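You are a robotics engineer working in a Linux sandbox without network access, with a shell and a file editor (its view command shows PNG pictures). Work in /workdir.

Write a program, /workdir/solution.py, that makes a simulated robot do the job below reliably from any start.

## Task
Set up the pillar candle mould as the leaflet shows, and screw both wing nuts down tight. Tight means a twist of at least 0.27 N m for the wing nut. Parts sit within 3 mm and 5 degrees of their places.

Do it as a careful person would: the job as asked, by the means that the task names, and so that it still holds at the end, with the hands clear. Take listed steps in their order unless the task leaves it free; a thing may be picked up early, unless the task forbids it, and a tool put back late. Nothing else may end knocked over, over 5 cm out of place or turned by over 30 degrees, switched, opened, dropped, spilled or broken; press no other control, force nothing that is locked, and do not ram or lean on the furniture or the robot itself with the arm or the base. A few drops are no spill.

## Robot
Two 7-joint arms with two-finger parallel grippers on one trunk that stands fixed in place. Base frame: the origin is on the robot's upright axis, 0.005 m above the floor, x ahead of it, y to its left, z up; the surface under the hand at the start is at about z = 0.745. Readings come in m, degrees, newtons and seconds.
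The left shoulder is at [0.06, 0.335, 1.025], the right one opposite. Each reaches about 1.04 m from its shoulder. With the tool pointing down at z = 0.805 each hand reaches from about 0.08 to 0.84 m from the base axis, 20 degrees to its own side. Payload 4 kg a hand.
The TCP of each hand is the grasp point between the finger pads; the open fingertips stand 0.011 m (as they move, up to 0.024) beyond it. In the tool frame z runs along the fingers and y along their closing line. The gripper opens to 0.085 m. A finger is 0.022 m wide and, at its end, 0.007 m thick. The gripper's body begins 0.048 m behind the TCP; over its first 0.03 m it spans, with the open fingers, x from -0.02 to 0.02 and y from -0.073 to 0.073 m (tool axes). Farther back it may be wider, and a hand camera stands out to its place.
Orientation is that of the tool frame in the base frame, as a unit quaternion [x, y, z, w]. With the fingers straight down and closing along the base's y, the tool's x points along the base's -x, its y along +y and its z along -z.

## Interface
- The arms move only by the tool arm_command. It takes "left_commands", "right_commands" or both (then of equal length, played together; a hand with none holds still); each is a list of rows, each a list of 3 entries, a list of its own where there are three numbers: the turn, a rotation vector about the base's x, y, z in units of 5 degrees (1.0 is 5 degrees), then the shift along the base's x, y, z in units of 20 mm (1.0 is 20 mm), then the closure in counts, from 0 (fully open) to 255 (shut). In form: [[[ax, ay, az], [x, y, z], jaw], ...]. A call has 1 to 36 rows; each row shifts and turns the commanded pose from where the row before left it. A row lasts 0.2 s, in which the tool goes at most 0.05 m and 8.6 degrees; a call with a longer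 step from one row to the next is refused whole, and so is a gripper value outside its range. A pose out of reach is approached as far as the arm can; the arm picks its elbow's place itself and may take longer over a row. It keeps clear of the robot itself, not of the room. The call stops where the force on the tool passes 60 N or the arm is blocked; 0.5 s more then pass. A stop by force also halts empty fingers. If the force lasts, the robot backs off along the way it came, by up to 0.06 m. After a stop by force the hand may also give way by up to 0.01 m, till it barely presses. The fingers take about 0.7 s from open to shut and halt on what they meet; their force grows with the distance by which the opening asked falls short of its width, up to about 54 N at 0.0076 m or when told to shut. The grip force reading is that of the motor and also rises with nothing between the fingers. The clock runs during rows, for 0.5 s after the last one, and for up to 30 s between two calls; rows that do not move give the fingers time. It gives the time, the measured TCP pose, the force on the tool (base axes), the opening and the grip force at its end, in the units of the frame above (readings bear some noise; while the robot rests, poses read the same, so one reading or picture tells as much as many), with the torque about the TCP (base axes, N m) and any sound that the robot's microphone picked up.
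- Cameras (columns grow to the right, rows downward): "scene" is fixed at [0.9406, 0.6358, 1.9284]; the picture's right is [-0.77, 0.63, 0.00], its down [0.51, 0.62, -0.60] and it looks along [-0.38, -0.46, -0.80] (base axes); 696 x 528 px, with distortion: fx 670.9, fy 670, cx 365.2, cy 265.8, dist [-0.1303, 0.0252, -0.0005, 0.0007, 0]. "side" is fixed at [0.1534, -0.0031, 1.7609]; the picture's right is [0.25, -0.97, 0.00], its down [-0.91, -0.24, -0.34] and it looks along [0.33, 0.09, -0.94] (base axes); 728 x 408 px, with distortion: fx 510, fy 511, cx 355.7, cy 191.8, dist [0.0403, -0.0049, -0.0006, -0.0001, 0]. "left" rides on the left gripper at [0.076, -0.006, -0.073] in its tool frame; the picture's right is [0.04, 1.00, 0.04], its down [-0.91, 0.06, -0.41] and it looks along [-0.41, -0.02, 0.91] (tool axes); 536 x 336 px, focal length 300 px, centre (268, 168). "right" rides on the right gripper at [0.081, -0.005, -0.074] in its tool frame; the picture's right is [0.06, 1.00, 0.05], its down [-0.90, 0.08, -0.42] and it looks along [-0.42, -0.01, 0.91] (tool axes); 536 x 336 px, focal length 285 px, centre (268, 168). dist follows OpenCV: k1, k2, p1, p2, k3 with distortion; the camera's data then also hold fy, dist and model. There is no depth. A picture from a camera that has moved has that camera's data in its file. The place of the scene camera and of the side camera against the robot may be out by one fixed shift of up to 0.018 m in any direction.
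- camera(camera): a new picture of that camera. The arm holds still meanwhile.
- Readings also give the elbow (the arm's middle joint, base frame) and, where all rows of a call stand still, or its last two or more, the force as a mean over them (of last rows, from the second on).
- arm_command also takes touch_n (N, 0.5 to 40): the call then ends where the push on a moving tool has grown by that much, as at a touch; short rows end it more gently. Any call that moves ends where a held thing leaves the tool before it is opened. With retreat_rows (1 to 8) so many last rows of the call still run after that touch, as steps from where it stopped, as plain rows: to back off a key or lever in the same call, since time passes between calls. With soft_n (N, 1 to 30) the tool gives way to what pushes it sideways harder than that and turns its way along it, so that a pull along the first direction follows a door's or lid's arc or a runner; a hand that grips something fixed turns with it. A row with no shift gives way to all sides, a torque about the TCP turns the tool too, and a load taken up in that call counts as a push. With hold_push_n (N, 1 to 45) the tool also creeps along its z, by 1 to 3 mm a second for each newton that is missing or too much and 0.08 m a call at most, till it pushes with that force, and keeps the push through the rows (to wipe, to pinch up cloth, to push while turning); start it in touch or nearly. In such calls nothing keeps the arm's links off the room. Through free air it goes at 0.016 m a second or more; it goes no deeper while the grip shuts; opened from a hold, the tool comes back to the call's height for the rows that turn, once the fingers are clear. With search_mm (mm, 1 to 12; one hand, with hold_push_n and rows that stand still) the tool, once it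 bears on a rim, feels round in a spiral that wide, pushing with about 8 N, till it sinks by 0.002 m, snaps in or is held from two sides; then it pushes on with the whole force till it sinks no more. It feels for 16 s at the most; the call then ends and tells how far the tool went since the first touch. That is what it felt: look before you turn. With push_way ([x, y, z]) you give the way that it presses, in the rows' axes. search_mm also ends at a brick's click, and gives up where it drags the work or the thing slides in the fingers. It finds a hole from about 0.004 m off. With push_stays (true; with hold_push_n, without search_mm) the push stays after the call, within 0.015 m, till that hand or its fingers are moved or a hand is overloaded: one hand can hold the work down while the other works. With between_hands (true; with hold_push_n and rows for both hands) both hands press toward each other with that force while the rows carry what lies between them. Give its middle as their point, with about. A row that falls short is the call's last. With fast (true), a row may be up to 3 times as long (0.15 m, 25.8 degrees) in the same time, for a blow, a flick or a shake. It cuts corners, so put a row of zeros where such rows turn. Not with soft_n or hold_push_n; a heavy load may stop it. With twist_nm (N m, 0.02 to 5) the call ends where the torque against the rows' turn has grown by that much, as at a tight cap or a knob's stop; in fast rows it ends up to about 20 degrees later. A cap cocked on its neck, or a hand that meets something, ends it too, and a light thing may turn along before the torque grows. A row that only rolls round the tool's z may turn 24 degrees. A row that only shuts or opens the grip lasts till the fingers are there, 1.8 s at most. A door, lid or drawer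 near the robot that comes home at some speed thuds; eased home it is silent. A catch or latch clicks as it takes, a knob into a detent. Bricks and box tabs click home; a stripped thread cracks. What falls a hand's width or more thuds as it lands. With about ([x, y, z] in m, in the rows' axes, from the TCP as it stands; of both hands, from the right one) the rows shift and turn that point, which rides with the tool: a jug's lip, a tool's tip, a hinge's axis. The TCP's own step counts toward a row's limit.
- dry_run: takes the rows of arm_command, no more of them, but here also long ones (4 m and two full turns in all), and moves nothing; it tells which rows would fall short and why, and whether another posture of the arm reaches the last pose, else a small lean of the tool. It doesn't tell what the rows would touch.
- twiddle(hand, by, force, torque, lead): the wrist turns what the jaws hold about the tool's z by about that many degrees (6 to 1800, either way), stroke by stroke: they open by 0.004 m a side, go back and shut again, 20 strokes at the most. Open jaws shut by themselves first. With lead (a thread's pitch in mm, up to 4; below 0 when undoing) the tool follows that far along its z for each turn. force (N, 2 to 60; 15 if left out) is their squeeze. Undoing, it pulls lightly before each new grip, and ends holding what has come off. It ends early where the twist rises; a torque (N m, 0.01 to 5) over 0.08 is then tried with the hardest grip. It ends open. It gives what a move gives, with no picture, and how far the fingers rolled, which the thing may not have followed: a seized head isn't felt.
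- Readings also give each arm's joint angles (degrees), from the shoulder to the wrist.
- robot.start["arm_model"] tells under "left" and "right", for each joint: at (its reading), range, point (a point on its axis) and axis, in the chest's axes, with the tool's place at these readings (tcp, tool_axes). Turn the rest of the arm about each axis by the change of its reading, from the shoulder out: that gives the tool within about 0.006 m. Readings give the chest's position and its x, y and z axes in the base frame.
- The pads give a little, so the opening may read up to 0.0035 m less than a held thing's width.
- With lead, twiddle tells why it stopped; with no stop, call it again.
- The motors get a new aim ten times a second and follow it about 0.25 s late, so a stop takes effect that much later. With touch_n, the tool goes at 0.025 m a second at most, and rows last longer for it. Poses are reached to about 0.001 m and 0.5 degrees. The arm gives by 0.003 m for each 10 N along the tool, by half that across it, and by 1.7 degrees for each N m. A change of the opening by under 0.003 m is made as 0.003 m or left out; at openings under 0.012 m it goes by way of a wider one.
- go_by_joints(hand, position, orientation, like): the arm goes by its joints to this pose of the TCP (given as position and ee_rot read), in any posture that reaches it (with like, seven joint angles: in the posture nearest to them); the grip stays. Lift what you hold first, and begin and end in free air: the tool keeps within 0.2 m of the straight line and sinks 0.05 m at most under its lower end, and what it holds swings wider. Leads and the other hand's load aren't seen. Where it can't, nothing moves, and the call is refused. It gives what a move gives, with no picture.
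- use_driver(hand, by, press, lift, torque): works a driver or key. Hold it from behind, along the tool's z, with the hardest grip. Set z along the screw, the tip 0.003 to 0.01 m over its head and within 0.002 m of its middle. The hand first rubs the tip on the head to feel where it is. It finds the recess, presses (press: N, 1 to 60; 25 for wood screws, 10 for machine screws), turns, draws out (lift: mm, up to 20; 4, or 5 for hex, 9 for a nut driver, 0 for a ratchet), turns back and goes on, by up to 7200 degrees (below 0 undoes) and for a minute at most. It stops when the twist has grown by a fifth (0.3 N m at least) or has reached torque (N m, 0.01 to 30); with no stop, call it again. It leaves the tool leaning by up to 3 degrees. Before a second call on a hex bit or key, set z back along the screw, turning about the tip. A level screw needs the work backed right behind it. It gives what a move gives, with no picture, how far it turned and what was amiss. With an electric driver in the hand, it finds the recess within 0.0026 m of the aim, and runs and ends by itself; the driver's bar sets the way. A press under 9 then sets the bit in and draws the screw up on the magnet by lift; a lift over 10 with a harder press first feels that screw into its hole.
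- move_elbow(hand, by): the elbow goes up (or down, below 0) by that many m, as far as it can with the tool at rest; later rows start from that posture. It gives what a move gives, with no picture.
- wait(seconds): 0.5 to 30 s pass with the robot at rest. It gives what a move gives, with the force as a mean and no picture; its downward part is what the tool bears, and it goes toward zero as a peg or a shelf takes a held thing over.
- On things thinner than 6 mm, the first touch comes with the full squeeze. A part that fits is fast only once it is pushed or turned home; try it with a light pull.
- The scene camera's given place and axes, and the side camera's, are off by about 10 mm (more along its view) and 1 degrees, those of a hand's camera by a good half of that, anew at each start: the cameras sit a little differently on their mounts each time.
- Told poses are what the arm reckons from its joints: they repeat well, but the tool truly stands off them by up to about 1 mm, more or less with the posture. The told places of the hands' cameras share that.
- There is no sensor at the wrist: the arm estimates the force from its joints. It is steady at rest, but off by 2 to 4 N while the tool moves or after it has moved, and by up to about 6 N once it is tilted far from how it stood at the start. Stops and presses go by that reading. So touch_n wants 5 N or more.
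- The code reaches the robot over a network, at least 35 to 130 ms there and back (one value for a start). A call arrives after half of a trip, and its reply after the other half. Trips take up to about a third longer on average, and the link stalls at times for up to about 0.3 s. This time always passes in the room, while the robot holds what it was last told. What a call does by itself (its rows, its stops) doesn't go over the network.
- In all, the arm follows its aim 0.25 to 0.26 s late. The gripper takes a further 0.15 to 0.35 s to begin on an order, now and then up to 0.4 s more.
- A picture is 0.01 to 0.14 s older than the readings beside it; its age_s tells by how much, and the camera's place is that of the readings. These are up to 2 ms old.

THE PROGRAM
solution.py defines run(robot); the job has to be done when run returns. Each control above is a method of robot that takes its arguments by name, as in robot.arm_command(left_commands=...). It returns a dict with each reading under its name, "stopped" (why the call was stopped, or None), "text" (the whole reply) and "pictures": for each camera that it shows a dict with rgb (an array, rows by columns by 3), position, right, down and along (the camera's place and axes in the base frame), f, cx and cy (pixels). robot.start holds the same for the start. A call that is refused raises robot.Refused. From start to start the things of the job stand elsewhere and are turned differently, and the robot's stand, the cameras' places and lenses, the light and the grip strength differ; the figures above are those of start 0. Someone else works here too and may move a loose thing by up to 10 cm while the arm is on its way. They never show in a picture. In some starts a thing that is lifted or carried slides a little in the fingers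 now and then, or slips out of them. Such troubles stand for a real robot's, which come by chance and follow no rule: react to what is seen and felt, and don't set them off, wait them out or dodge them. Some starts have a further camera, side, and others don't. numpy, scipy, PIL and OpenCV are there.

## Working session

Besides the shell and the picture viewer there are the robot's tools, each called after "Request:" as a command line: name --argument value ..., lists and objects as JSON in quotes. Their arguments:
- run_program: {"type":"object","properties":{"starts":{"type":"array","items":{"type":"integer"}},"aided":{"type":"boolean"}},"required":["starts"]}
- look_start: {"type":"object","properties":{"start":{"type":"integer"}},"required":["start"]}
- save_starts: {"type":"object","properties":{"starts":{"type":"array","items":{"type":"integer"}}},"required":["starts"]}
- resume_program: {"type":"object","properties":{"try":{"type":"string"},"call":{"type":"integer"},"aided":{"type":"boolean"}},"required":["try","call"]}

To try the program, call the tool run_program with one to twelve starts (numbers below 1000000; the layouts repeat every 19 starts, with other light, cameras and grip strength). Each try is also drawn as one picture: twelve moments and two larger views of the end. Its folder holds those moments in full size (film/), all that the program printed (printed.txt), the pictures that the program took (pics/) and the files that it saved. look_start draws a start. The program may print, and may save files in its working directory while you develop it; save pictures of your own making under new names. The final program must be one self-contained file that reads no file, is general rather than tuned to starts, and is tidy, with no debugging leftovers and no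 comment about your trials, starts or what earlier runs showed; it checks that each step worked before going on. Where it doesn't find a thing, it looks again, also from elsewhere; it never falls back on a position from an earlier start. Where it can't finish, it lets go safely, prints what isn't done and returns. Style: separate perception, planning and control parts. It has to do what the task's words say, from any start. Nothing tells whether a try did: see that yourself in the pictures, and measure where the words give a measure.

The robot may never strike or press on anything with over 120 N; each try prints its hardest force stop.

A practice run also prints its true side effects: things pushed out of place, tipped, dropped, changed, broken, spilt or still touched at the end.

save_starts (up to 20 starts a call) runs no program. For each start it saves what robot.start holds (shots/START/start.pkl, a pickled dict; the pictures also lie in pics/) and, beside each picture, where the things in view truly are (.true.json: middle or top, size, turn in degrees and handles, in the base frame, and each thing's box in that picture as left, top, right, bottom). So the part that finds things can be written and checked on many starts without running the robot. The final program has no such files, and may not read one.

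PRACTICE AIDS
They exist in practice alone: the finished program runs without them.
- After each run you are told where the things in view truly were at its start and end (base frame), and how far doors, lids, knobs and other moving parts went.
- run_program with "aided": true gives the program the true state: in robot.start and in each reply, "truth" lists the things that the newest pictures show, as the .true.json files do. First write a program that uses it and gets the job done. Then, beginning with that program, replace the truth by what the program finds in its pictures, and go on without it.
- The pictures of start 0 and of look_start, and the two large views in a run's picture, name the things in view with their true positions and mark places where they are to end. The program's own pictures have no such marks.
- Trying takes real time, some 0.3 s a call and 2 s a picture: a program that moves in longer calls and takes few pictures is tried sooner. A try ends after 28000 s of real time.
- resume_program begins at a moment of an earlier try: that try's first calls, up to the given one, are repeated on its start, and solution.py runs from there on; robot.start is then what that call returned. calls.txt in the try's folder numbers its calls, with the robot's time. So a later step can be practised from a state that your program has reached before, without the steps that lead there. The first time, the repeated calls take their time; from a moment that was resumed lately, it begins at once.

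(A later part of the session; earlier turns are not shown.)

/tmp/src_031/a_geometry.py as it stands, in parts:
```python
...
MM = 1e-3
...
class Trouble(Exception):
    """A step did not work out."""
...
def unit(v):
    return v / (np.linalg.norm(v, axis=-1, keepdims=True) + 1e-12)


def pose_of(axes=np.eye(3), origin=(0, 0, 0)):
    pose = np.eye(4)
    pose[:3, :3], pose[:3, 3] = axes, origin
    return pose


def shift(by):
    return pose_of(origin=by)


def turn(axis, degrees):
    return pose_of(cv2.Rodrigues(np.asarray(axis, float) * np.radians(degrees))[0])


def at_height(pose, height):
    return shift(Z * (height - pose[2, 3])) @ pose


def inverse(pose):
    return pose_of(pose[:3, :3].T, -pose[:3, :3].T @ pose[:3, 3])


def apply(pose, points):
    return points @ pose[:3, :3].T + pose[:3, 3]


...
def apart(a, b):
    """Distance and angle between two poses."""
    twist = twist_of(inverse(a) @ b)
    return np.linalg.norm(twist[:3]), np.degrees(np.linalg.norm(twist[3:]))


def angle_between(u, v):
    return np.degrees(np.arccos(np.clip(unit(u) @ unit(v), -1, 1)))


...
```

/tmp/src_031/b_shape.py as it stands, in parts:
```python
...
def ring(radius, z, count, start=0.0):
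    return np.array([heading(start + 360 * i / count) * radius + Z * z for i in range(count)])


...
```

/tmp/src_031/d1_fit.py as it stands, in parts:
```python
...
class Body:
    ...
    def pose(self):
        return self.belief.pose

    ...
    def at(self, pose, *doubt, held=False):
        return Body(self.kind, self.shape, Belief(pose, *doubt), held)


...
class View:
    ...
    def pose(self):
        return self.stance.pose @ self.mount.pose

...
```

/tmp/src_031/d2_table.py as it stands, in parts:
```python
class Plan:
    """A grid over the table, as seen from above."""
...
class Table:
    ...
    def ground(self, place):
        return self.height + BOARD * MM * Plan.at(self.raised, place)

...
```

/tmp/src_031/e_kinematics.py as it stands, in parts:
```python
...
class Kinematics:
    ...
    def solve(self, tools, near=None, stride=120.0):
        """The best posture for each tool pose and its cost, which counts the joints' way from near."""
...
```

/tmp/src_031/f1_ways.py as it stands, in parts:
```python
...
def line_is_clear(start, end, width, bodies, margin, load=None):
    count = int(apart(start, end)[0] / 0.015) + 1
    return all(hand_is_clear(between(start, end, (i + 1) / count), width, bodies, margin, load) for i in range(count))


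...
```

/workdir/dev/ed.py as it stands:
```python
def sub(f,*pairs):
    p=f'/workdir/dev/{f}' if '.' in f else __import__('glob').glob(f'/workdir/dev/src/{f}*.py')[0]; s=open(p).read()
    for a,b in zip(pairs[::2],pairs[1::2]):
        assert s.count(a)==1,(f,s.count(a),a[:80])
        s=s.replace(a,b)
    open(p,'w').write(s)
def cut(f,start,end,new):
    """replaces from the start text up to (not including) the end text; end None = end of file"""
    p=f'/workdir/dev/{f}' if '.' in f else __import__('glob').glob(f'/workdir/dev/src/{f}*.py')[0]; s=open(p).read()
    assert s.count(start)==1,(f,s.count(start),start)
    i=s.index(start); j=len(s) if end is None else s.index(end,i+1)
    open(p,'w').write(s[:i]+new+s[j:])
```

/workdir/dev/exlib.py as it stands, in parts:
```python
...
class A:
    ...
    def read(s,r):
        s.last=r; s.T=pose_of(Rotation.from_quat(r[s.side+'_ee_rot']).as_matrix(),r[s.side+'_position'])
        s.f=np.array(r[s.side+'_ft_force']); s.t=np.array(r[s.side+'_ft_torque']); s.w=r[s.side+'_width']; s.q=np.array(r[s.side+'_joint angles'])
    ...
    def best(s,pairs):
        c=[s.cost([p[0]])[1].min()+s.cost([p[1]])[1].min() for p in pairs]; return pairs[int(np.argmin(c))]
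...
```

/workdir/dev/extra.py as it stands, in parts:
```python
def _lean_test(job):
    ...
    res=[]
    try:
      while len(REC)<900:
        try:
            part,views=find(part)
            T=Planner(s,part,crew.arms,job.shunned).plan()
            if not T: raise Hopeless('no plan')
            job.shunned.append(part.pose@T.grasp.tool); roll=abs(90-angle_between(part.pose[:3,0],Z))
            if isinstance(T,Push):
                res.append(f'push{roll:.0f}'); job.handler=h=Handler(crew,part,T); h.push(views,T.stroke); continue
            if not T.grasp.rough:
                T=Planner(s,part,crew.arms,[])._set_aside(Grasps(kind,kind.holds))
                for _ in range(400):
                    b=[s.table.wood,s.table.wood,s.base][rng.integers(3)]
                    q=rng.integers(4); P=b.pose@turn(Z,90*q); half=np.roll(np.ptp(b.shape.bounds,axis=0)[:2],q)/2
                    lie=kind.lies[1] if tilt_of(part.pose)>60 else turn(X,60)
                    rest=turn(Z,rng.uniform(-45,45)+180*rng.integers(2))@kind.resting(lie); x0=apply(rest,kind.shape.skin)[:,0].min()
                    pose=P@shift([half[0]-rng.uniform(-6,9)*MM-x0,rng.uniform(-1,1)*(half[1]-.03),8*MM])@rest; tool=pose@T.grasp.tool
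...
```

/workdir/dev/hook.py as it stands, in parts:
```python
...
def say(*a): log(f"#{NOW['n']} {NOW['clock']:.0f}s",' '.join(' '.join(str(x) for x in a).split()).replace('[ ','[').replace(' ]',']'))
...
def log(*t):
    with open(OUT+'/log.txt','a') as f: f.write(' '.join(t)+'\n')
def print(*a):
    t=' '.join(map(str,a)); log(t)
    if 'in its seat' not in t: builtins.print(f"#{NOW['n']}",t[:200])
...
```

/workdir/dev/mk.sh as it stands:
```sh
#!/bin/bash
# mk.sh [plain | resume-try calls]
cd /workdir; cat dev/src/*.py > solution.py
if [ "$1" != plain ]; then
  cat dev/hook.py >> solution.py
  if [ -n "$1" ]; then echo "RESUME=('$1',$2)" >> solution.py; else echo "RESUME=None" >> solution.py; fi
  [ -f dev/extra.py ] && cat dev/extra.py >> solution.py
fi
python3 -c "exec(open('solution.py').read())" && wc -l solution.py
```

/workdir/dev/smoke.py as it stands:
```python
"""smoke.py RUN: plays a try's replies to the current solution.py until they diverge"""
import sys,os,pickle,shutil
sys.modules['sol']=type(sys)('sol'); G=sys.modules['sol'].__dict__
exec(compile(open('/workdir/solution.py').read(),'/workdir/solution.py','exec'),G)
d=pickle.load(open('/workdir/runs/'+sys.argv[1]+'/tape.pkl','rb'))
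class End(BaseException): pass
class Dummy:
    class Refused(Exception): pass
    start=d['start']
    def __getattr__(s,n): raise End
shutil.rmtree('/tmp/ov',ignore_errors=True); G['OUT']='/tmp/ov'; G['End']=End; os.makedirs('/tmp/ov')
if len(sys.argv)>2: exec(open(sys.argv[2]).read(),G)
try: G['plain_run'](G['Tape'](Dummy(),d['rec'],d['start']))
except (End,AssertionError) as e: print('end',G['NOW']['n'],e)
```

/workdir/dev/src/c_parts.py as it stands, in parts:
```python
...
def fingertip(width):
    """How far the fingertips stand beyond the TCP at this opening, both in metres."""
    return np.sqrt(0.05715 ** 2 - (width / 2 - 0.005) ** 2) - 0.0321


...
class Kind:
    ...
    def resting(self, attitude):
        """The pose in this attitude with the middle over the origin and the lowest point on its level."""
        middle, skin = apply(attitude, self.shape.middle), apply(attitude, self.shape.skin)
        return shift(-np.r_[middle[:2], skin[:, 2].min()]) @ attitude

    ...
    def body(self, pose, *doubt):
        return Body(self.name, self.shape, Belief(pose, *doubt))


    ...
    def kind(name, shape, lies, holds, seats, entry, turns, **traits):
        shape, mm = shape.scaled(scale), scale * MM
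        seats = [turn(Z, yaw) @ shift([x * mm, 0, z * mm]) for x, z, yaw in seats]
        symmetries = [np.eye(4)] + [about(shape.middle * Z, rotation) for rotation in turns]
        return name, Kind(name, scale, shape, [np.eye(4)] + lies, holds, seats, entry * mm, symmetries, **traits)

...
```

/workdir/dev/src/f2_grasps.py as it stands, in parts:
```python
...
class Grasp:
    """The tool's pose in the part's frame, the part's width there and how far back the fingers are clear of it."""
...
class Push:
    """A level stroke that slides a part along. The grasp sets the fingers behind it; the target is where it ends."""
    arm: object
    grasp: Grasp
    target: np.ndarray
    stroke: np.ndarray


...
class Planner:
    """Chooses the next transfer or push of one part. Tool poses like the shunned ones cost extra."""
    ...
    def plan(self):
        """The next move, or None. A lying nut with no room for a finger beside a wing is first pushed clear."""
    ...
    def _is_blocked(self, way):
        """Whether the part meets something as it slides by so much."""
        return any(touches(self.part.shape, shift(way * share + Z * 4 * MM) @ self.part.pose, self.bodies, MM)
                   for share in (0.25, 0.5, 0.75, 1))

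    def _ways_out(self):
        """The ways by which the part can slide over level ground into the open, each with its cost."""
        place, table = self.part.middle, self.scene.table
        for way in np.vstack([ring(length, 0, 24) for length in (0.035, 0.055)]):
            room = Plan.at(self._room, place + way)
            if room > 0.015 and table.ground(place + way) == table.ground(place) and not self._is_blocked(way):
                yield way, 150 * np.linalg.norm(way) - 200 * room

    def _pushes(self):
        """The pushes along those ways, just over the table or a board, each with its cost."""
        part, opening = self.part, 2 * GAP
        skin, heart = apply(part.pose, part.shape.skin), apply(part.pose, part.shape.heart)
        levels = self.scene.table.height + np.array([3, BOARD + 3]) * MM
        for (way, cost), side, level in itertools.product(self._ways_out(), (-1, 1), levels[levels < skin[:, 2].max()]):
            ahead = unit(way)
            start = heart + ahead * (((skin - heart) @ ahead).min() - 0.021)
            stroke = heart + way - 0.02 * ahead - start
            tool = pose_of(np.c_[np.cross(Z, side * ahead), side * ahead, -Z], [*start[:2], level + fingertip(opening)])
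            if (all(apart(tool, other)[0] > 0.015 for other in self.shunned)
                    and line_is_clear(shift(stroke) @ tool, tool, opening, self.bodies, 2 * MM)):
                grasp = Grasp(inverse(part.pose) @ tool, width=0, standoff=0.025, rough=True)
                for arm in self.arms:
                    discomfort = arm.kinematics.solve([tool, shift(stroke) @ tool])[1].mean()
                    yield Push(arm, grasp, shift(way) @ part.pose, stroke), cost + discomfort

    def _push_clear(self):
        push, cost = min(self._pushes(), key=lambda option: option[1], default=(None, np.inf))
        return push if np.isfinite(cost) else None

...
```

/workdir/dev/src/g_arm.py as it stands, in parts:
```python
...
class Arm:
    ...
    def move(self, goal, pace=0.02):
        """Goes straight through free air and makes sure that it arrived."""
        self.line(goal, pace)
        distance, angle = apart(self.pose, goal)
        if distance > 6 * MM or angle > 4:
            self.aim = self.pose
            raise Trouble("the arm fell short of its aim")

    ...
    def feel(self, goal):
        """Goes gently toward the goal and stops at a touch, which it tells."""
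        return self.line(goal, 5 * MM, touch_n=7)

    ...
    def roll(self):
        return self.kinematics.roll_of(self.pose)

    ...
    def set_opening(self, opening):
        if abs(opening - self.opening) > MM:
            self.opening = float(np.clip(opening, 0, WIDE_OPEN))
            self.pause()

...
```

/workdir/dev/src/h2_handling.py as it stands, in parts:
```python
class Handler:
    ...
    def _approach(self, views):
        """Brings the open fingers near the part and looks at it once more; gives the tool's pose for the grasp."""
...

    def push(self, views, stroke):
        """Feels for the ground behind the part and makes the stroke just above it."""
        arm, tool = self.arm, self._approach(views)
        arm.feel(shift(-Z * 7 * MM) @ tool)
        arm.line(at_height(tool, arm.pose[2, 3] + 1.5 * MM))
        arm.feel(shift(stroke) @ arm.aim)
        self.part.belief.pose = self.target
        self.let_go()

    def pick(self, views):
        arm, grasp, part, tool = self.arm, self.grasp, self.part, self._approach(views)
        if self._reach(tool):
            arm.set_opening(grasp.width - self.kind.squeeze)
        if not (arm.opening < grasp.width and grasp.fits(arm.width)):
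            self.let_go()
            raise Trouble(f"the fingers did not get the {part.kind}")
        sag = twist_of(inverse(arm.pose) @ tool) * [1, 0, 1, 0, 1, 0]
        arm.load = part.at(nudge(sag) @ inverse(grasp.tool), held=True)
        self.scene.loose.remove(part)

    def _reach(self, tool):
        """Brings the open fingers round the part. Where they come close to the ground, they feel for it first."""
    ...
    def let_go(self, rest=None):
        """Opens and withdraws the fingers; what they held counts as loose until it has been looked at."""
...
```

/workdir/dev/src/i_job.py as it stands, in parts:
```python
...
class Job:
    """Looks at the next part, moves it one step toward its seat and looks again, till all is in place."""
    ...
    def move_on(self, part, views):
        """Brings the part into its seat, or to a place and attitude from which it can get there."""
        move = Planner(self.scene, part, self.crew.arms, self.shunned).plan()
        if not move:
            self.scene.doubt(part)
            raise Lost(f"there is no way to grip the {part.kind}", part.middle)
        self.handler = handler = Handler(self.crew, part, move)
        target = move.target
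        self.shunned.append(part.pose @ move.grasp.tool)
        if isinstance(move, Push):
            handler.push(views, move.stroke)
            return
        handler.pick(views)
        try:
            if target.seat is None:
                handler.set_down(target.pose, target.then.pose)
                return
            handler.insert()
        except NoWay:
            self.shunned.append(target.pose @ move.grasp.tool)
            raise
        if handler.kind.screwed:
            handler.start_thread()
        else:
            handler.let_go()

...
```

```bash
cd /workdir/dev; cat > /tmp/e.py <<'EOF'
from ed import *
cut('f2','    def _ways_out(self):','    def _push_clear(self):','''    def _ways_out(self):
        """The ways by which the part can slide over level ground into the open, each with its cost."""
        place, table = self.part.middle, self.scene.table
        for way in np.vstack([ring(length, 0, 60) for length in (0.04, 0.07)]):
            room = Plan.at(self._room, place + way)
            if room > 8 * MM and table.ground(place + way) == table.ground(place) and not self._is_blocked(way):
                yield way, 50 * np.linalg.norm(way) - 400 * min(room, 0.025)

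    def _pushes(self):
        """The pushes along those ways, with one finger before the part and one behind it, each with its cost."""
        part, offsets = self.part, np.array([0, 4, -4, 8, -8]) * MM
        heart, level = apply(part.pose, part.shape.heart), self.scene.table.ground(part.middle) + 3 * MM
        for (way, cost), side, offset in itertools.product(self._ways_out(), (-1, 1), offsets):
            frame = pose_of(np.c_[np.cross(Z, unit(way)) * side, unit(way) * side, -Z], heart)
            across = apply(inverse(frame) @ part.pose, part.shape.skin)[:, 1]
            width = np.ptp(across)
            tool = at_height(frame @ shift([offset, across.min() + width / 2, 0]), level + fingertip(width))
            grasp = Grasp(inverse(part.pose) @ tool, width, standoff=0.03, rough=True)
            if (all(apart(tool, other)[0] > 6 * MM for other in self.shunned)
                    and line_is_clear(shift(way) @ tool, tool, grasp.opening, self.bodies, 1.5 * MM)):
                for arm in self.arms:
                    discomfort = arm.kinematics.solve([tool, shift(way) @ tool])[1].mean()
                    yield Push(arm, grasp, shift(way) @ part.pose), cost + discomfort + (offset / (4 * MM)) ** 2

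''')
sub('f2','''    """A level stroke that slides a part along. The grasp sets the fingers behind it; the target is where it ends."""
    arm: object
    grasp: Grasp
    target: np.ndarray
    stroke: np.ndarray
''','''    """One slide of a part that lies loosely between the fingers: by which arm, with which grasp, to which pose."""
    arm: object
    grasp: Grasp
    target: np.ndarray
''')
cut('h2','    def push(self, views, stroke):','    def pick(self, views):','''    def push(self, views):
        """Closes the fingers round the part, short of gripping it, and slides it to the target."""
        arm, part = self.arm, self.part
        if not self._reach(self._approach(views)):
            raise Trouble(f"the fingers did not get round the {part.kind}")
        arm.set_opening(self.grasp.width + 1.5 * MM)
        arm.feel(shift((self.target - part.pose)[:3, 3] * [1, 1, 0]) @ arm.aim)
        part.belief.pose = arm.pose @ inverse(self.grasp.tool)
        self.let_go()

''')
sub('i_','handler.push(views, move.stroke)','handler.push(views)')
EOF
PYTHONPATH=. python3 /tmp/e.py; cd ..
python3 - <<'EOF'
import re
s=open('/workdir/dev/hook.py').read()
i=s.index("    if isinstance(T,Push)"); j=s.index('\n',i)
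s=s[:i]+"    if isinstance(T,Push): say('plan push',T.arm.side,(T.target-s.part.pose)[:3,3]/MM,f'w{T.grasp.width/MM:.1f} off {apply(inverse(T.grasp.tool),s.part.shape.heart)[0]/MM:.0f} {time.process_time()-t0:.0f}s')"+s[j:]
open('/workdir/dev/hook.py','w').write(s)
EOF
sed -i 's/h.push(views,T.stroke)/h.push(views)/' dev/lean.py
cat > /tmp/pt.py <<'EOF'
def _test(job):
    s=job.scene; kind=s.kit['nut']; b=s.table.wood; s.next_kind=lambda:kind
    for q in range(4):
        P=b.pose@turn(Z,90*q)
        if P[1,0]<-0.7: best=P; half=np.roll(np.ptp(b.shape.bounds,axis=0)[:2],q)[0]/2
    for gap in (-8,-4,0.5,8,15):
        out=[]
        for yaw in range(-90,91,30) if gap>0 else (-30,-15,0,15,30):
            rest=turn(Z,yaw)@kind.resting(kind.lies[1] if gap>0 else turn(X,88)@turn(Z,-22)); x0=apply(rest,kind.shape.skin)[:,0].min()
            part=kind.body(best@shift([half+gap*MM-x0,0,0])@rest); s.loose=[part]; t0=time.time()
            T=Planner(s,part,job.crew.arms,[]).plan(); w=(T.target-part.pose)[:3,3] if isinstance(T,Push) else 0
            out.append(f"{yaw}:"+(f"push {90-angle_between(w,best[:3,0]):.0f}° {np.linalg.norm(w)/MM:.0f} w{T.grasp.width/MM:.0f} o{apply(inverse(T.grasp.tool),part.shape.heart)[0]/MM:.0f}" if isinstance(T,Push) else f'rough{T.grasp.width/MM:.0f}' if T.grasp.rough else 'ok')+f' {time.time()-t0:.1f}s')
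        builtins.print('gap',gap,' | '.join(out),flush=True)
    raise End
Job.advance=_test
EOF
rm -f dev/extra.py; dev/mk.sh; awk 'length>120{print FILENAME": "FNR": "length}' dev/src/*.py; OMP_NUM_THREADS=1 OPENBLAS_NUM_THREADS=1 python3 dev/smoke.py 035_start100 /tmp/pt.py
```

```text
2539 solution.py
gap -8 -30:rough30 4.6s | -15:rough27 5.5s | 0:rough22 5.6s | 15:rough27 5.4s | 30:rough28 5.7s
gap -4 -30:push 22° 70 w32 o-8 0.6s | -15:push 22° 70 w30 o-8 0.7s | 0:push 16° 70 w26 o8 0.6s | 15:push 14° 70 w29 o8 0.6s | 30:rough30 5.2s
gap 0.5 -90:ok 4.3s | -60:push 22° 70 w37 o-8 0.7s | -30:push 26° 70 w24 o4 0.8s | 0:push 22° 70 w28 o-4 0.7s | 30:push 22° 70 w25 o-8 0.6s | 60:push 16° 70 w31 o8 0.6s | 90:push 14° 70 w37 o8 0.6s
gap 8 -90:ok 4.3s | -60:push 32° 40 w29 o4 0.9s | -30:push 32° 40 w23 o0 1.1s | 0:push 28° 40 w29 o-0 1.1s | 30:push 20° 70 w33 o4 0.9s | 60:push 22° 70 w30 o-4 0.8s | 90:ok 4.4s
gap 15 -90:ok 4.3s | -60:ok 4.6s | -30:push 50° 40 w27 o-0 1.3s | 0:push 38° 40 w30 o-0 1.3s | 30:push 26° 40 w34 o0 1.2s | 60:ok 4.8s | 90:ok 4.9s
end 52 
```

```bash
cd /workdir/dev; cat > /tmp/e.py <<'EOF'
from ed import *
sub('f2','''            if room > 8 * MM and table.ground''','''            if room > least and table.ground''',
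'''        place, table = self.part.middle, self.scene.table
        for way in''','''        place, table = self.part.middle, self.scene.table
        least = max(0, Plan.at(self._room, place) + 8 * MM)
        for way in''','''np.array([0, 4, -4, 8, -8]) * MM''','''np.linspace(-10.5, 10.5, 7) * MM''')
EOF
PYTHONPATH=. python3 /tmp/e.py; cd ..; dev/mk.sh; sed -i 's/for gap in (-8,-4,0.5,8,15)/for gap in (-8,-4,0.5)/' /tmp/pt.py; OMP_NUM_THREADS=1 OPENBLAS_NUM_THREADS=1 python3 dev/smoke.py 035_start100 /tmp/pt.py; cp dev/lean.py dev/extra.py; dev/mk.sh
```

```text
2540 solution.py
gap -8 -30:push 10° 70 w30 o7 0.9s | -15:push 10° 70 w28 o7 0.8s | 0:push 16° 70 w26 o10 0.7s | 15:rough27 5.9s | 30:rough28 5.8s
gap -4 -30:push 20° 70 w24 o7 1.0s | -15:push 20° 70 w22 o7 1.0s | 0:push 16° 70 w26 o7 0.9s | 15:push 22° 70 w23 o-10 0.9s | 30:push 14° 70 w30 o10 0.8s
gap 0.5 -90:push 10° 70 w37 o7 0.8s | -60:push 20° 70 w31 o7 1.0s | -30:push 26° 70 w24 o3 1.1s | 0:push 22° 70 w28 o-3 1.0s | 30:push 28° 70 w23 o-10 0.9s | 60:push 22° 70 w30 o-10 0.9s | 90:push 8° 70 w37 o7 0.9s
end 52 
2587 solution.py
```

Request:
run_program --starts '[118,37,94,102]' --aided true

```text
start 118: the program ran to its end; ended at 1498 s after 914 calls; force stops 0; side effects: none; picture: runs/040_start118/film.png
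truly, at the start (base frame, m): mould base middle [0.464, -0.015, 0.824], turned -151.0 degrees; wick pin middle [0.542, 0.374, 0.829], turned -9.0 degrees; mould half middle [0.417, 0.239, 0.819], turned 13.0 degrees; mould half middle [0.432, 0.408, 0.819], turned 145.0 degrees; clamp band middle [0.441, -0.267, 0.78], turned 76.0 degrees; top bar middle [0.559, -0.299, 0.78], turned -157.0 degrees; wing nut middle [0.362, -0.29, 0.775], turned 82.0 degrees; wing nut middle [0.603, -0.342, 0.772], turned 21.0 degrees; mould clamp board middle [0.48, -0.267, 0.767], turned -105.0 degrees; mould half board middle [0.519, 0.282, 0.763], turned -94.0 degrees
truly, at the end (base frame, m): mould base middle [0.464, -0.015, 0.824], turned -151.0 degrees; wick pin middle [0.542, 0.374, 0.829], turned -9.0 degrees; mould half middle [0.417, 0.239, 0.819], turned 13.0 degrees; mould half middle [0.432, 0.408, 0.819], turned 145.0 degrees; clamp band middle [0.441, -0.267, 0.78], turned 76.0 degrees; top bar middle [0.559, -0.299, 0.78], turned -157.0 degrees; wing nut middle [0.41, -0.409, 0.764], turned -141.0 degrees; wing nut middle [0.628, -0.347, 0.764], turned -10.0 degrees; mould clamp board middle [0.48, -0.268, 0.767], turned -105.0 degrees
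scale 1.022 . push1 . push19 . push0 . push17 . th9/r20/w11 . push23 push1 . push0 . push0 . push1 . push0 . push0 . push1 push0 . push0 . push1 push0 . push16 . push1 .
#914 Not done: (practice harness).

start 37: the program ran to its end; ended at 1344 s after 731 calls; force stops 0; side effects: none; picture: runs/040_start37/film.png
truly, at the start (base frame, m): mould base middle [0.525, -0.014, 0.81], turned 53.0 degrees; wick pin middle [0.403, 0.179, 0.816], turned -38.0 degrees; mould half middle [0.438, 0.329, 0.807], turned 116.0 degrees; mould half middle [0.565, 0.189, 0.807], turned -168.0 degrees; clamp band middle [0.445, -0.448, 0.767], turned -23.0 degrees; top bar middle [0.645, -0.313, 0.774], turned -91.0 degrees; wing nut middle [0.521, -0.445, 0.757], turned -87.0 degrees; wing nut middle [0.549, -0.333, 0.766], turned -171.0 degrees; mould clamp board middle [0.559, -0.311, 0.759], turned -91.0 degrees; mould half board middle [0.5, 0.29, 0.754], turned -92.0 degrees; mould leaflet middle [0.815, -0.025, 0.881], turned -84.0 degrees
truly, at the end (base frame, m): mould base middle [0.525, -0.014, 0.81], turned 53.0 degrees; wick pin middle [0.403, 0.179, 0.816], turned -38.0 degrees; mould half middle [0.438, 0.329, 0.807], turned 116.0 degrees; mould half middle [0.565, 0.189, 0.807], turned -168.0 degrees; clamp band middle [0.443, -0.449, 0.766], turned -20.0 degrees; top bar middle [0.642, -0.313, 0.774], turned -92.0 degrees; wing nut middle [0.519, -0.446, 0.756], turned -84.0 degrees; wing nut middle [0.534, -0.17, 0.755], turned 20.0 degrees
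scale 0.944 . push0 ? push1 . push1 push0 . push0 push0 . push0 ? . push0 . push0 . push22 push0 . push0 ? . push20 push0 . push18 ?
#729 Giving up: nut gone.
#731 Not done: (practice harness).

start 94: the program ran to its end; ended at 1589 s after 925 calls; force stops 0; side effects: none; picture: runs/040_start94/film.png
truly, at the start (base frame, m): mould base middle [0.525, -0.014, 0.81], turned 53.0 degrees; wick pin middle [0.403, 0.179, 0.816], turned -38.0 degrees; mould half middle [0.438, 0.329, 0.807], turned 116.0 degrees; mould half middle [0.565, 0.189, 0.807], turned -168.0 degrees; clamp band middle [0.445, -0.448, 0.767], turned -23.0 degrees; top bar middle [0.645, -0.313, 0.774], turned -91.0 degrees; wing nut middle [0.52, -0.444, 0.757], turned -85.0 degrees; wing nut middle [0.549, -0.333, 0.766], turned -171.0 degrees; mould clamp board middle [0.559, -0.311, 0.759], turned -91.0 degrees; mould leaflet middle [0.815, -0.025, 0.881], turned -84.0 degrees; mould half board middle [0.5, 0.29, 0.754], turned -92.0 degrees
truly, at the end (base frame, m): mould base middle [0.525, -0.014, 0.81], turned 53.0 degrees; wick pin middle [0.403, 0.179, 0.816], turned -38.0 degrees; mould half middle [0.438, 0.329, 0.807], turned 116.0 degrees; mould half middle [0.565, 0.189, 0.807], turned -168.0 degrees; clamp band middle [0.445, -0.449, 0.767], turned -23.0 degrees; top bar middle [0.645, -0.313, 0.774], turned -91.0 degrees; wing nut middle [0.52, -0.446, 0.757], turned -85.0 degrees; wing nut middle [0.577, -0.136, 0.755], turned 114.0 degrees
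scale 0.941 . push21 push1 . push0 . push1 . th59/r1/w18 . push1 push0 . push0 push1 push1 . push0 . push0 . push25 push1 . push17 push0 . push2 . push0 . push1 . push20 push1
#925 Not done: (practice harness).

start 102: the program ran to its end; ended at 1492 s after 916 calls; force stops 0; side effects: none; picture: runs/040_start102/film.png
truly, at the start (base frame, m): mould base middle [0.608, -0.101, 0.808], turned 161.0 degrees; wick pin middle [0.683, 0.164, 0.813], turned -101.0 degrees; mould half middle [0.531, 0.287, 0.804], turned -38.0 degrees; mould half middle [0.589, 0.037, 0.759], turned -172.0 degrees; clamp band middle [0.486, -0.426, 0.768], turned 35.0 degrees; top bar middle [0.626, -0.369, 0.771], turned -91.0 degrees; wing nut middle [0.596, -0.215, 0.752], turned 41.0 degrees; wing nut middle [0.4, -0.43, 0.754], turned 77.0 degrees; mould clamp board middle [0.549, -0.367, 0.756], turned -91.0 degrees; mould half board middle [0.603, 0.239, 0.751], turned -98.0 degrees
truly, at the end (base frame, m): mould base middle [0.608, -0.101, 0.808], turned 161.0 degrees; wick pin middle [0.683, 0.164, 0.813], turned -101.0 degrees; mould half middle [0.531, 0.287, 0.804], turned -38.0 degrees; mould half middle [0.589, 0.037, 0.759], turned -172.0 degrees; clamp band middle [0.494, -0.441, 0.768], turned 39.0 degrees; top bar middle [0.629, -0.374, 0.771], turned -87.0 degrees; wing nut middle [0.491, -0.55, 0.751], turned -103.0 degrees; wing nut middle [0.4, -0.428, 0.752], turned 76.0 degrees
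scale 0.952 push0 . push0 . push0 . push18 push0 . push0 . push19 . push0 . push1 ? . push20 push19 push1 . push0 ? . push0 . push0 . push0 push0 . push0 push0 . push21 . push0
#916 Not done: (practice harness).
```

```bash
cd /workdir; for s in 37 102; do echo == $s; python3 - <<EOF
L=open('/workdir/runs/040_start$s/ov/log.txt').read().split('\n')
for i,l in enumerate(L):
    if ' stock ' in l and i>3:
        j=max(k for k in range(i) if 'plan' in L[k])
        for x in L[j:i+2]: print(x[:112])
        print()
print([l[:70] for l in L if ' touch ' in l or '!!' in l])
EOF
done
```

```text
== 37
#87 180s plan push right [-66.6 -21.6 0.] w29.7 off -7 1s
#91 189s confirm True 0.75 [-0.1 -0. 0.3] err [-0.2 1. 0.1] t97/97
#105 208s relocate nut 0.26 2 moved [0.8 9. 0.6] err [-9.5 -9.7 0.8] t100/97
#110 218s relocate nut 0.27 3 moved [8.6 9.1 -2.3] err [-1.7 -9.6 -2.1] t120/97
#113 223s relocate nut 0.23 4 moved [2.8 6.9 -1.5] err [-7.5 -11.7 -1.3] t107/97
#120 234s stock ['nut [575.1 -451.] t99']
#128 247s relocate nut 0.67 2 moved [0.4 -0.2 -0.3] err [0.5 -0.2 -0.5] t97/97

#313 568s plan push left [66.6 21.6 0.] w30.2 off 7 1s
#321 590s confirm True 0.76 [0. 0. 0.1] err [0.6 -0.1 -0.] t97/97
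#337 619s relocate nut 0.25 2 moved [-10. -10.6 3.4] err [12.8 4.5 2.2] t9/97
#342 627s relocate nut 0.08 3 moved [-4. -4. -6.4] err [18.8 11.2 -7.6] t126/97
#349 638s stock ['nut [498.8 -162.7] t103']
#355 645s relocate nut 0.74 2 moved [0.2 -0.2 0.2] err [0.1 0.1 0.2] t97/97

#554 1009s plan push right [-63.9 28.5 0.] w27.8 off -7 2s
#560 1018s confirm True 0.73 [-0. 0.1 0.2] err [0.2 0.7 0.5] t97/97
#574 1036s relocate nut 0.26 2 moved [9. -16.8 0.8] err [-7.6 6.7 0.9] t171/97
#577 1042s relocate nut 0.07 3 moved [4.9 -3.6 -3.1] err [-11.6 19.8 -3.] t100/97
#584 1052s stock ['nut [585.4 -168.1] t99']
#590 1061s relocate nut 0.66 2 moved [0.2 -0.4 -0.2] err [0.6 0.5 -0.2] t97/97

#690 1257s plan push left [66.6 21.6 0.] w21.1 off 7 1s
#698 1275s confirm True 0.62 [0.3 0.1 0.3] err [0.5 0.4 0.3] t92/91
#714 1304s relocate nut 0.27 2 moved [-1. -11.3 -1.3] err [10.7 8.6 -0.4] t117/97
#719 1313s relocate nut 0.24 3 moved [-1.2 -10.6 -1.4] err [10.5 9.3 -0.5] t109/97
#722 1318s relocate nut 0.23 4 moved [-0.8 -11.4 -1.3] err [10.9 8.6 -0.4] t118/97
#729 1330s stock []
Giving up: nut gone.

['#136 269s touch push [-13.9 7.6 1.]', '#252 470s touch push [14.1 -7.2 -0.1]', '#623 1127s touch push [7.4 -3.2 0.8]']
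== 102
#434 727s plan push right [-63.9 28.5 0.] w22.7 off -7 1s
#438 733s confirm True 0.77 [0.3 0.1 0.1] err [0.2 0.1 0.4] t97/97
#452 752s relocate nut 0.24 2 moved [1.8 -17.3 2.4] err [-12.9 5.1 3.1] t87/97
#455 759s relocate nut 0.24 3 moved [2. -17.1 3.] err [-12.7 5.3 3.7] t87/97
#460 767s relocate nut 0.06 4 moved [0.2 -0.9 2.6] err [-14.5 21.5 3.3] t72/97
#467 776s stock ['nut [487.2 -224.1] t98']
#473 783s relocate nut 0.70 2 moved [0.2 -0.1 0.4] err [-0.6 -0.2 -0.1] t97/97

#581 953s plan push right [-60.6 35. 0.] w27.5 off 7 1s
#587 969s confirm True 0.67 [-0. 0.2 0.2] err [-0.1 -0.1 0.2] t97/97
#601 990s relocate nut 0.26 2 moved [2.3 -18.9 1.8] err [-8.3 5.7 1.8] t17/97
#604 995s relocate nut 0.23 3 moved [1. -19.8 6.] err [-9.7 4.8 5.9] t0/97
#607 998s relocate nut 0.24 4 moved [1.8 -19.1 5.9] err [-8.9 5.4 5.9] t0/97
#614 1007s stock ['nut [563.7 -215.6] t98']
#620 1014s relocate nut 0.75 2 moved [0.4 -0.1 0.5] err [0.1 0.3 0.3] t97/97

['#508 854s touch push [24. 4.2 1.5]', '#527 879s touch push [34.8 7.6 1.]', '#738 1199s touch push [-8. 1.3 0.8]', '#802 1303s touch push [18.5 -9. 0.5]', '#821 1330s touch push [18.9 -21. 0.7]']
```

```bash
cd /workdir; ls; ls dev dev/src; cat dev/mk.sh; wc -l dev/src/*.py; ls runs | tail -20
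```

```text
dev
pics
runs
shots
solution.py
start0
view
dev:
alarm.py
c.py
cal
calls.py
chaos.py
dims.json
dims.py
drops.py
ed.py
ex1.py
ex2.py
ex3.py
ex4.py
exlib.py
extra.py
final_v1.py
gather.py
gather2.py
hook.py
lean.py
lib0.py
load.py
mk.sh
mont.py
nopin.py
nutturn.py
ortho.py
p.sh
par.sh
pinch_test.py
replay.py
smoke.py
src
strokes.sh
truth.py
truthlib.py

dev/src:
a_geometry.py
b_shape.py
c_parts.py
d1_fit.py
d2_table.py
d3_find.py
d4_scene.py
e_kinematics.py
f1_ways.py
f2_grasps.py
g_arm.py
h1_crew.py
h2_handling.py
i_job.py
#!/bin/bash
# mk.sh [plain | resume-try calls]
cd /workdir; cat dev/src/*.py > solution.py
if [ "$1" != plain ]; then
  cat dev/hook.py >> solution.py
  if [ -n "$1" ]; then echo "RESUME=('$1',$2)" >> solution.py; else echo "RESUME=None" >> solution.py; fi
  [ -f dev/extra.py ] && cat dev/extra.py >> solution.py
fi
python3 -c "exec(open('solution.py').read())" && wc -l solution.py
   103 dev/src/a_geometry.py
   142 dev/src/b_shape.py
   219 dev/src/c_parts.py
   261 dev/src/d1_fit.py
   128 dev/src/d2_table.py
   175 dev/src/d3_find.py
   219 dev/src/d4_scene.py
    95 dev/src/e_kinematics.py
   126 dev/src/f1_ways.py
   285 dev/src/f2_grasps.py
   150 dev/src/g_arm.py
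   121 dev/src/h1_crew.py
   234 dev/src/h2_handling.py
   170 dev/src/i_job.py
  2428 total
036_start120
036_start121
037_start118
037_start37
037_start42
037_start69
037_start75
037_start94
038_start118
038_start37
038_start42
038_start94
039_start102
039_start118
039_start37
039_start42
040_start102
040_start118
040_start37
040_start94
```

```bash
cd /workdir; cat dev/src/h2_handling.py
```

```text
class Handler:
    """With one arm, pushes a part along, or picks it up and puts it down or into its seat."""

    def __init__(self, crew, part, transfer):
        self.crew, self.scene, self.part, self.kind = crew, crew.scene, part, crew.scene.kit[part.kind]
        self.arm, self.grasp, self.target = transfer.arm, transfer.grasp, transfer.target

    def _approach(self, views):
        """Brings the open fingers near the part and looks at it once more; gives the tool's pose for the grasp."""
        arm, grasp, part = self.arm, self.grasp, self.part
        back = shift(-Z * grasp.standoff)
        self.crew.use(arm)
        arm.set_opening(grasp.opening)
        self.crew.travel(arm, part.pose @ grasp.tool @ back)
        if not self.scene.confirm(part, arm.look(), views):
            raise Trouble(f"the {part.kind} is no longer where it was")
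        tool, arm.aim = part.pose @ grasp.tool, arm.pose
        arm.feel(tool @ back)
        return tool

    def push(self, views):
        """Closes the fingers round the part, short of gripping it, and slides it to the target."""
        arm, part = self.arm, self.part
        if not self._reach(self._approach(views)):
            raise Trouble(f"the fingers did not get round the {part.kind}")
        arm.set_opening(self.grasp.width + 1.5 * MM)
        arm.feel(shift((self.target - part.pose)[:3, 3] * [1, 1, 0]) @ arm.aim)
        part.belief.pose = arm.pose @ inverse(self.grasp.tool)
        self.let_go()

    def pick(self, views):
        arm, grasp, part, tool = self.arm, self.grasp, self.part, self._approach(views)
        if self._reach(tool):
            arm.set_opening(grasp.width - self.kind.squeeze)
        if not (arm.opening < grasp.width and grasp.fits(arm.width)):
            self.let_go()
            raise Trouble(f"the fingers did not get the {part.kind}")
        sag = twist_of(inverse(arm.pose) @ tool) * [1, 0, 1, 0, 1, 0]
        arm.load = part.at(nudge(sag) @ inverse(grasp.tool), held=True)
        self.scene.loose.remove(part)

    def _reach(self, tool):
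        """Brings the open fingers round the part. Where they come close to the ground, they feel for it first."""
        arm, grasp = self.arm, self.grasp
        grounds = [body for body in self.scene.obstacles() if body.kind in GROUNDS]
        spares = [spare for spare in np.arange(0.25, 2.6, 0.25) * MM
                  if touches(fingers(grasp.width), shift(-Z * spare) @ tool, grounds, 0)]
        if not spares:
            arm.feel(tool)
            return apart(arm.pose, tool)[0] < 2.5 * MM
        lift = spares[0] - 0.9 * MM + (fingertip(grasp.opening) - fingertip(grasp.width)) * tool[2, 2]
        if not arm.feel(shift(Z * 2 * MM) @ tool):
            arm.feel(shift(-Z * (lift + 4 * MM)) @ tool)
        if arm.pose[2, 3] + lift > tool[2, 3] + 3 * MM:
            return False
        arm.line(at_height(tool, arm.pose[2, 3] + lift))
        return True

    def set_down(self, pose, rest):
        """Lowers the part to about this pose till it stands on something, and lets go for it to come to rest."""
        self.crew.travel(self.arm, shift(Z * 0.015) @ pose @ inverse(self.arm.load.pose))
        self.arm.feel(shift(-Z * 8 * MM) @ pose @ inverse(self.arm.load.pose))
        self.let_go(rest)

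    def put_back(self):
        """Lowers the part where it is or, if that is no safe place, returns it to where it lay."""
        arm, table = self.arm, self.scene.table
        skin = apply(arm.pose @ arm.load.pose, arm.load.shape.skin)
        ground = shift(Z * (table.height - skin[:, 2].min())) @ arm.pose
        if not (Plan.at(table.from_edge, skin).min() > 0.06
                and line_is_clear(arm.pose, ground, self.grasp.opening, self.scene.things(), 5 * MM, arm.load)):
            with contextlib.suppress(NoWay):
                self.set_down(self.part.pose, self.part.pose)
                return
        arm.feel(at_height(arm.aim, table.height))
        self.let_go()

    def insert(self):
        """Lowers the part into its seat, guided by pictures that show both."""
        arm, kind, scene = self.arm, self.kind, self.scene
        seat = inverse(scene.base.pose) @ self.target.pose
        entry = kind.seats[self.target.seat][:3, :3] @ kind.entry

        def tool(offset):
            return scene.base.pose @ shift(offset) @ seat @ inverse(arm.load.pose)

        def within(depth):
            return arm.pose[2, 3] < tool(Z * depth * MM)[2, 3]

        if kind.screwed:
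            seat = seat @ turn(Z, arm.kinematics.roll_of(tool(entry)) + STROKE_END)
        self.crew.travel(arm, tool(entry))
        missed = False
        for _ in range(5):
            self._look()
            off = (arm.pose - tool(entry))[:3, 3]
            if np.linalg.norm(off * [1, 1, 0.4]) > 5 * MM or apart(arm.pose, tool(entry))[1] > 5:
                self.crew.travel(arm, tool(entry))
                continue
            arm.aim = arm.pose
            arm.move(tool(Z * (entry[2] + max(off[2], 0))), 4 * MM)
            arm.feel(tool(-Z * 4 * MM))
            if missed and not within(2.8) and not kind.screwed:
                arm.grope()
                arm.feel(at_height(arm.aim, tool(-Z * 4 * MM)[2, 3]))
            if within(5 if kind.screwed else 7 if missed else 2.8):
                return
            missed = True
            arm.line(at_height(arm.aim, tool(entry)[2, 3]), 0.01)
        raise Trouble(f"the {kind.name} does not go into its seat")

    def _look(self):
        arm, scene = self.arm, self.scene
        view = arm.look()
        arm.load = scene.follow_load(view, arm.load)
        if not (scene.follow_mould([view], [arm.load])
                or scene.follow_mould(self.crew.look_over(scene.base.middle, 2, arms=[arm]), [arm.load])):
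            raise Trouble("the mould is not where it was")

    def start_thread(self):
        """Turns the nut, which the fingers have just set on its stud, into the thread and opens them."""
        arm, seat = self.arm, self.target.seat
        held, arm.load = arm.load.pose, None
        self.scene.mount(self.kind, seat, arm.pose @ held)
        arm.ease()
        arm.spin(STROKE_END - arm.roll, 15, hold_push_n=5)
        arm.aim = arm.pose
        self.scene.mount(self.kind, seat, arm.pose @ held)
        arm.set_opening(self.grasp.opening)

    def let_go(self, rest=None):
        """Opens and withdraws the fingers; what they held counts as loose until it has been looked at."""
        arm = self.arm
        if arm.load:
            self.scene.loose.insert(0, self.part.at(arm.pose @ arm.load.pose if rest is None else rest))
            arm.load = None
        arm.ease()
        arm.set_opening(self.grasp.opening)
        arm.line(arm.aim @ shift(-Z * self.grasp.standoff), 0.012)
        self.crew.rise(arm, CLEAR)
        arm.set_opening(WIDE_OPEN)


STROKE_END, ROLL_LIMIT = 90, 160
TIGHT, TWIST_NOISE = 0.27, 0.11
FIRM_PUSH = 36


class Screwing:
    """Screws one wing nut down by half turns.

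    The pads grip the wings' flat sides and the fingertips push on the hub, so that the loose base stays put.
    """

    def __init__(self, crew, arm, seat):
        self.crew, self.scene, self.kind, self.arm, self.seat = crew, crew.scene, crew.scene.kit["nut"], arm, seat
        mm = self.scene.scale * MM
        self.hold, self.opening = shift(Z * (13 * mm + fingertip(3 * mm))) @ DOWN, 39 * mm + 2 * GAP
        self.nut, self.lead = self.scene.base.pose @ self.scene.on_base["nut", seat], PITCH * mm / 360
        self.thread_left = min((THREAD_TOP - BAR_TOP) * mm, self.nut[2, 3] - self.scene.bar_top())
        self.idle_twists, self.seated = [TWIST_NOISE], False

    def finish(self):
        arm = self.arm
        if arm.opening == WIDE_OPEN:
            self.crew.use(arm)
            arm.set_opening(self.opening)
            self.crew.travel(arm, shift(Z * 0.025) @ self._wound_back() @ self.hold)
        for _ in range(26):
            self._grip()
            start = arm.roll
            self.seated = self.seated or self._run_down()
            tight = self.seated and self._tighten()
            self.thread_left -= (arm.roll - start) * self.lead
            self._note_nut(shift(-Z * (arm.roll - start) * self.lead) @ self.nut @ turn(Z, start - arm.roll))
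            arm.ease()
            arm.set_opening(self.opening)
            if tight:
                return
        raise Trouble("the wing nut does not get tight")

    def _note_nut(self, pose):
        self.nut = pose
        self.scene.mount(self.kind, self.seat, pose)

    def _wound_back(self):
        """Of the nut's two like poses the one that leaves the hand the longer stroke."""
        return min((self.nut @ same for same in self.kind.symmetries),
                   key=lambda nut: (self.arm.kinematics.roll_of(nut @ self.hold) + ROLL_LIMIT - 15) % 360)

    def _grip(self):
        """Turns the open fingers back, centres them on the nut by a picture and shuts them on its wings."""
        arm, scene, nut = self.arm, self.scene, self._wound_back()
        arm.spin(arm.kinematics.roll_of(nut @ self.hold) - arm.roll, 22.5)
        view = arm.look()
        scene.follow_mould([view])
        self.nut = scene.follow_nut(view, self.seat, nut)
        for lift in (0, 2, 4):
            arm.aim = arm.pose
            arm.feel(shift(Z * lift * MM) @ self.nut @ self.hold)
            arm.set_opening(0)
            if MM < arm.width < 7 * MM:
                return
            arm.set_opening(self.opening)
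        del scene.mounted["nut", self.seat]
        raise Lost("the wing nut is not on its stud", self.nut[:3, 3])

    def _run_down(self):
        """Turns the nut on by one stroke, slowly once it nears the bar; tells whether it met a twist."""
        arm = self.arm
        near = min(self.nut[2, 3] - self.scene.bar_top(), self.thread_left) < 2 * MM
        arm.press(FIRM_PUSH if near else 12)
        degrees = min(180, STROKE_END - arm.roll)
        if arm.spin(degrees, 8 if near else 20, degrees * self.lead, twist_nm=0.3):
            return True
        self.idle_twists.append(arm.torque[2])
        return False

    def _tighten(self):
        """Turns on in small steps; tells whether the twist came to be over the one asked for beyond doubt."""
        arm, twists = self.arm, []
        arm.press(FIRM_PUSH)
        while self.seated and arm.roll < ROLL_LIMIT:
            arm.spin(4, 2)
            twists.append(arm.torque[2] - np.median(self.idle_twists))
            if any(np.mean(twists[-count:]) > TIGHT + 3 * TWIST_NOISE / np.sqrt(count)
                   for count in range(3, len(twists) + 1)):
                return True
            self.seated = len(twists) < 6 or np.mean(twists[-4:]) > 0.15
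            if self.seated and len(twists) == 9:
                arm.press(12)
        return False
```

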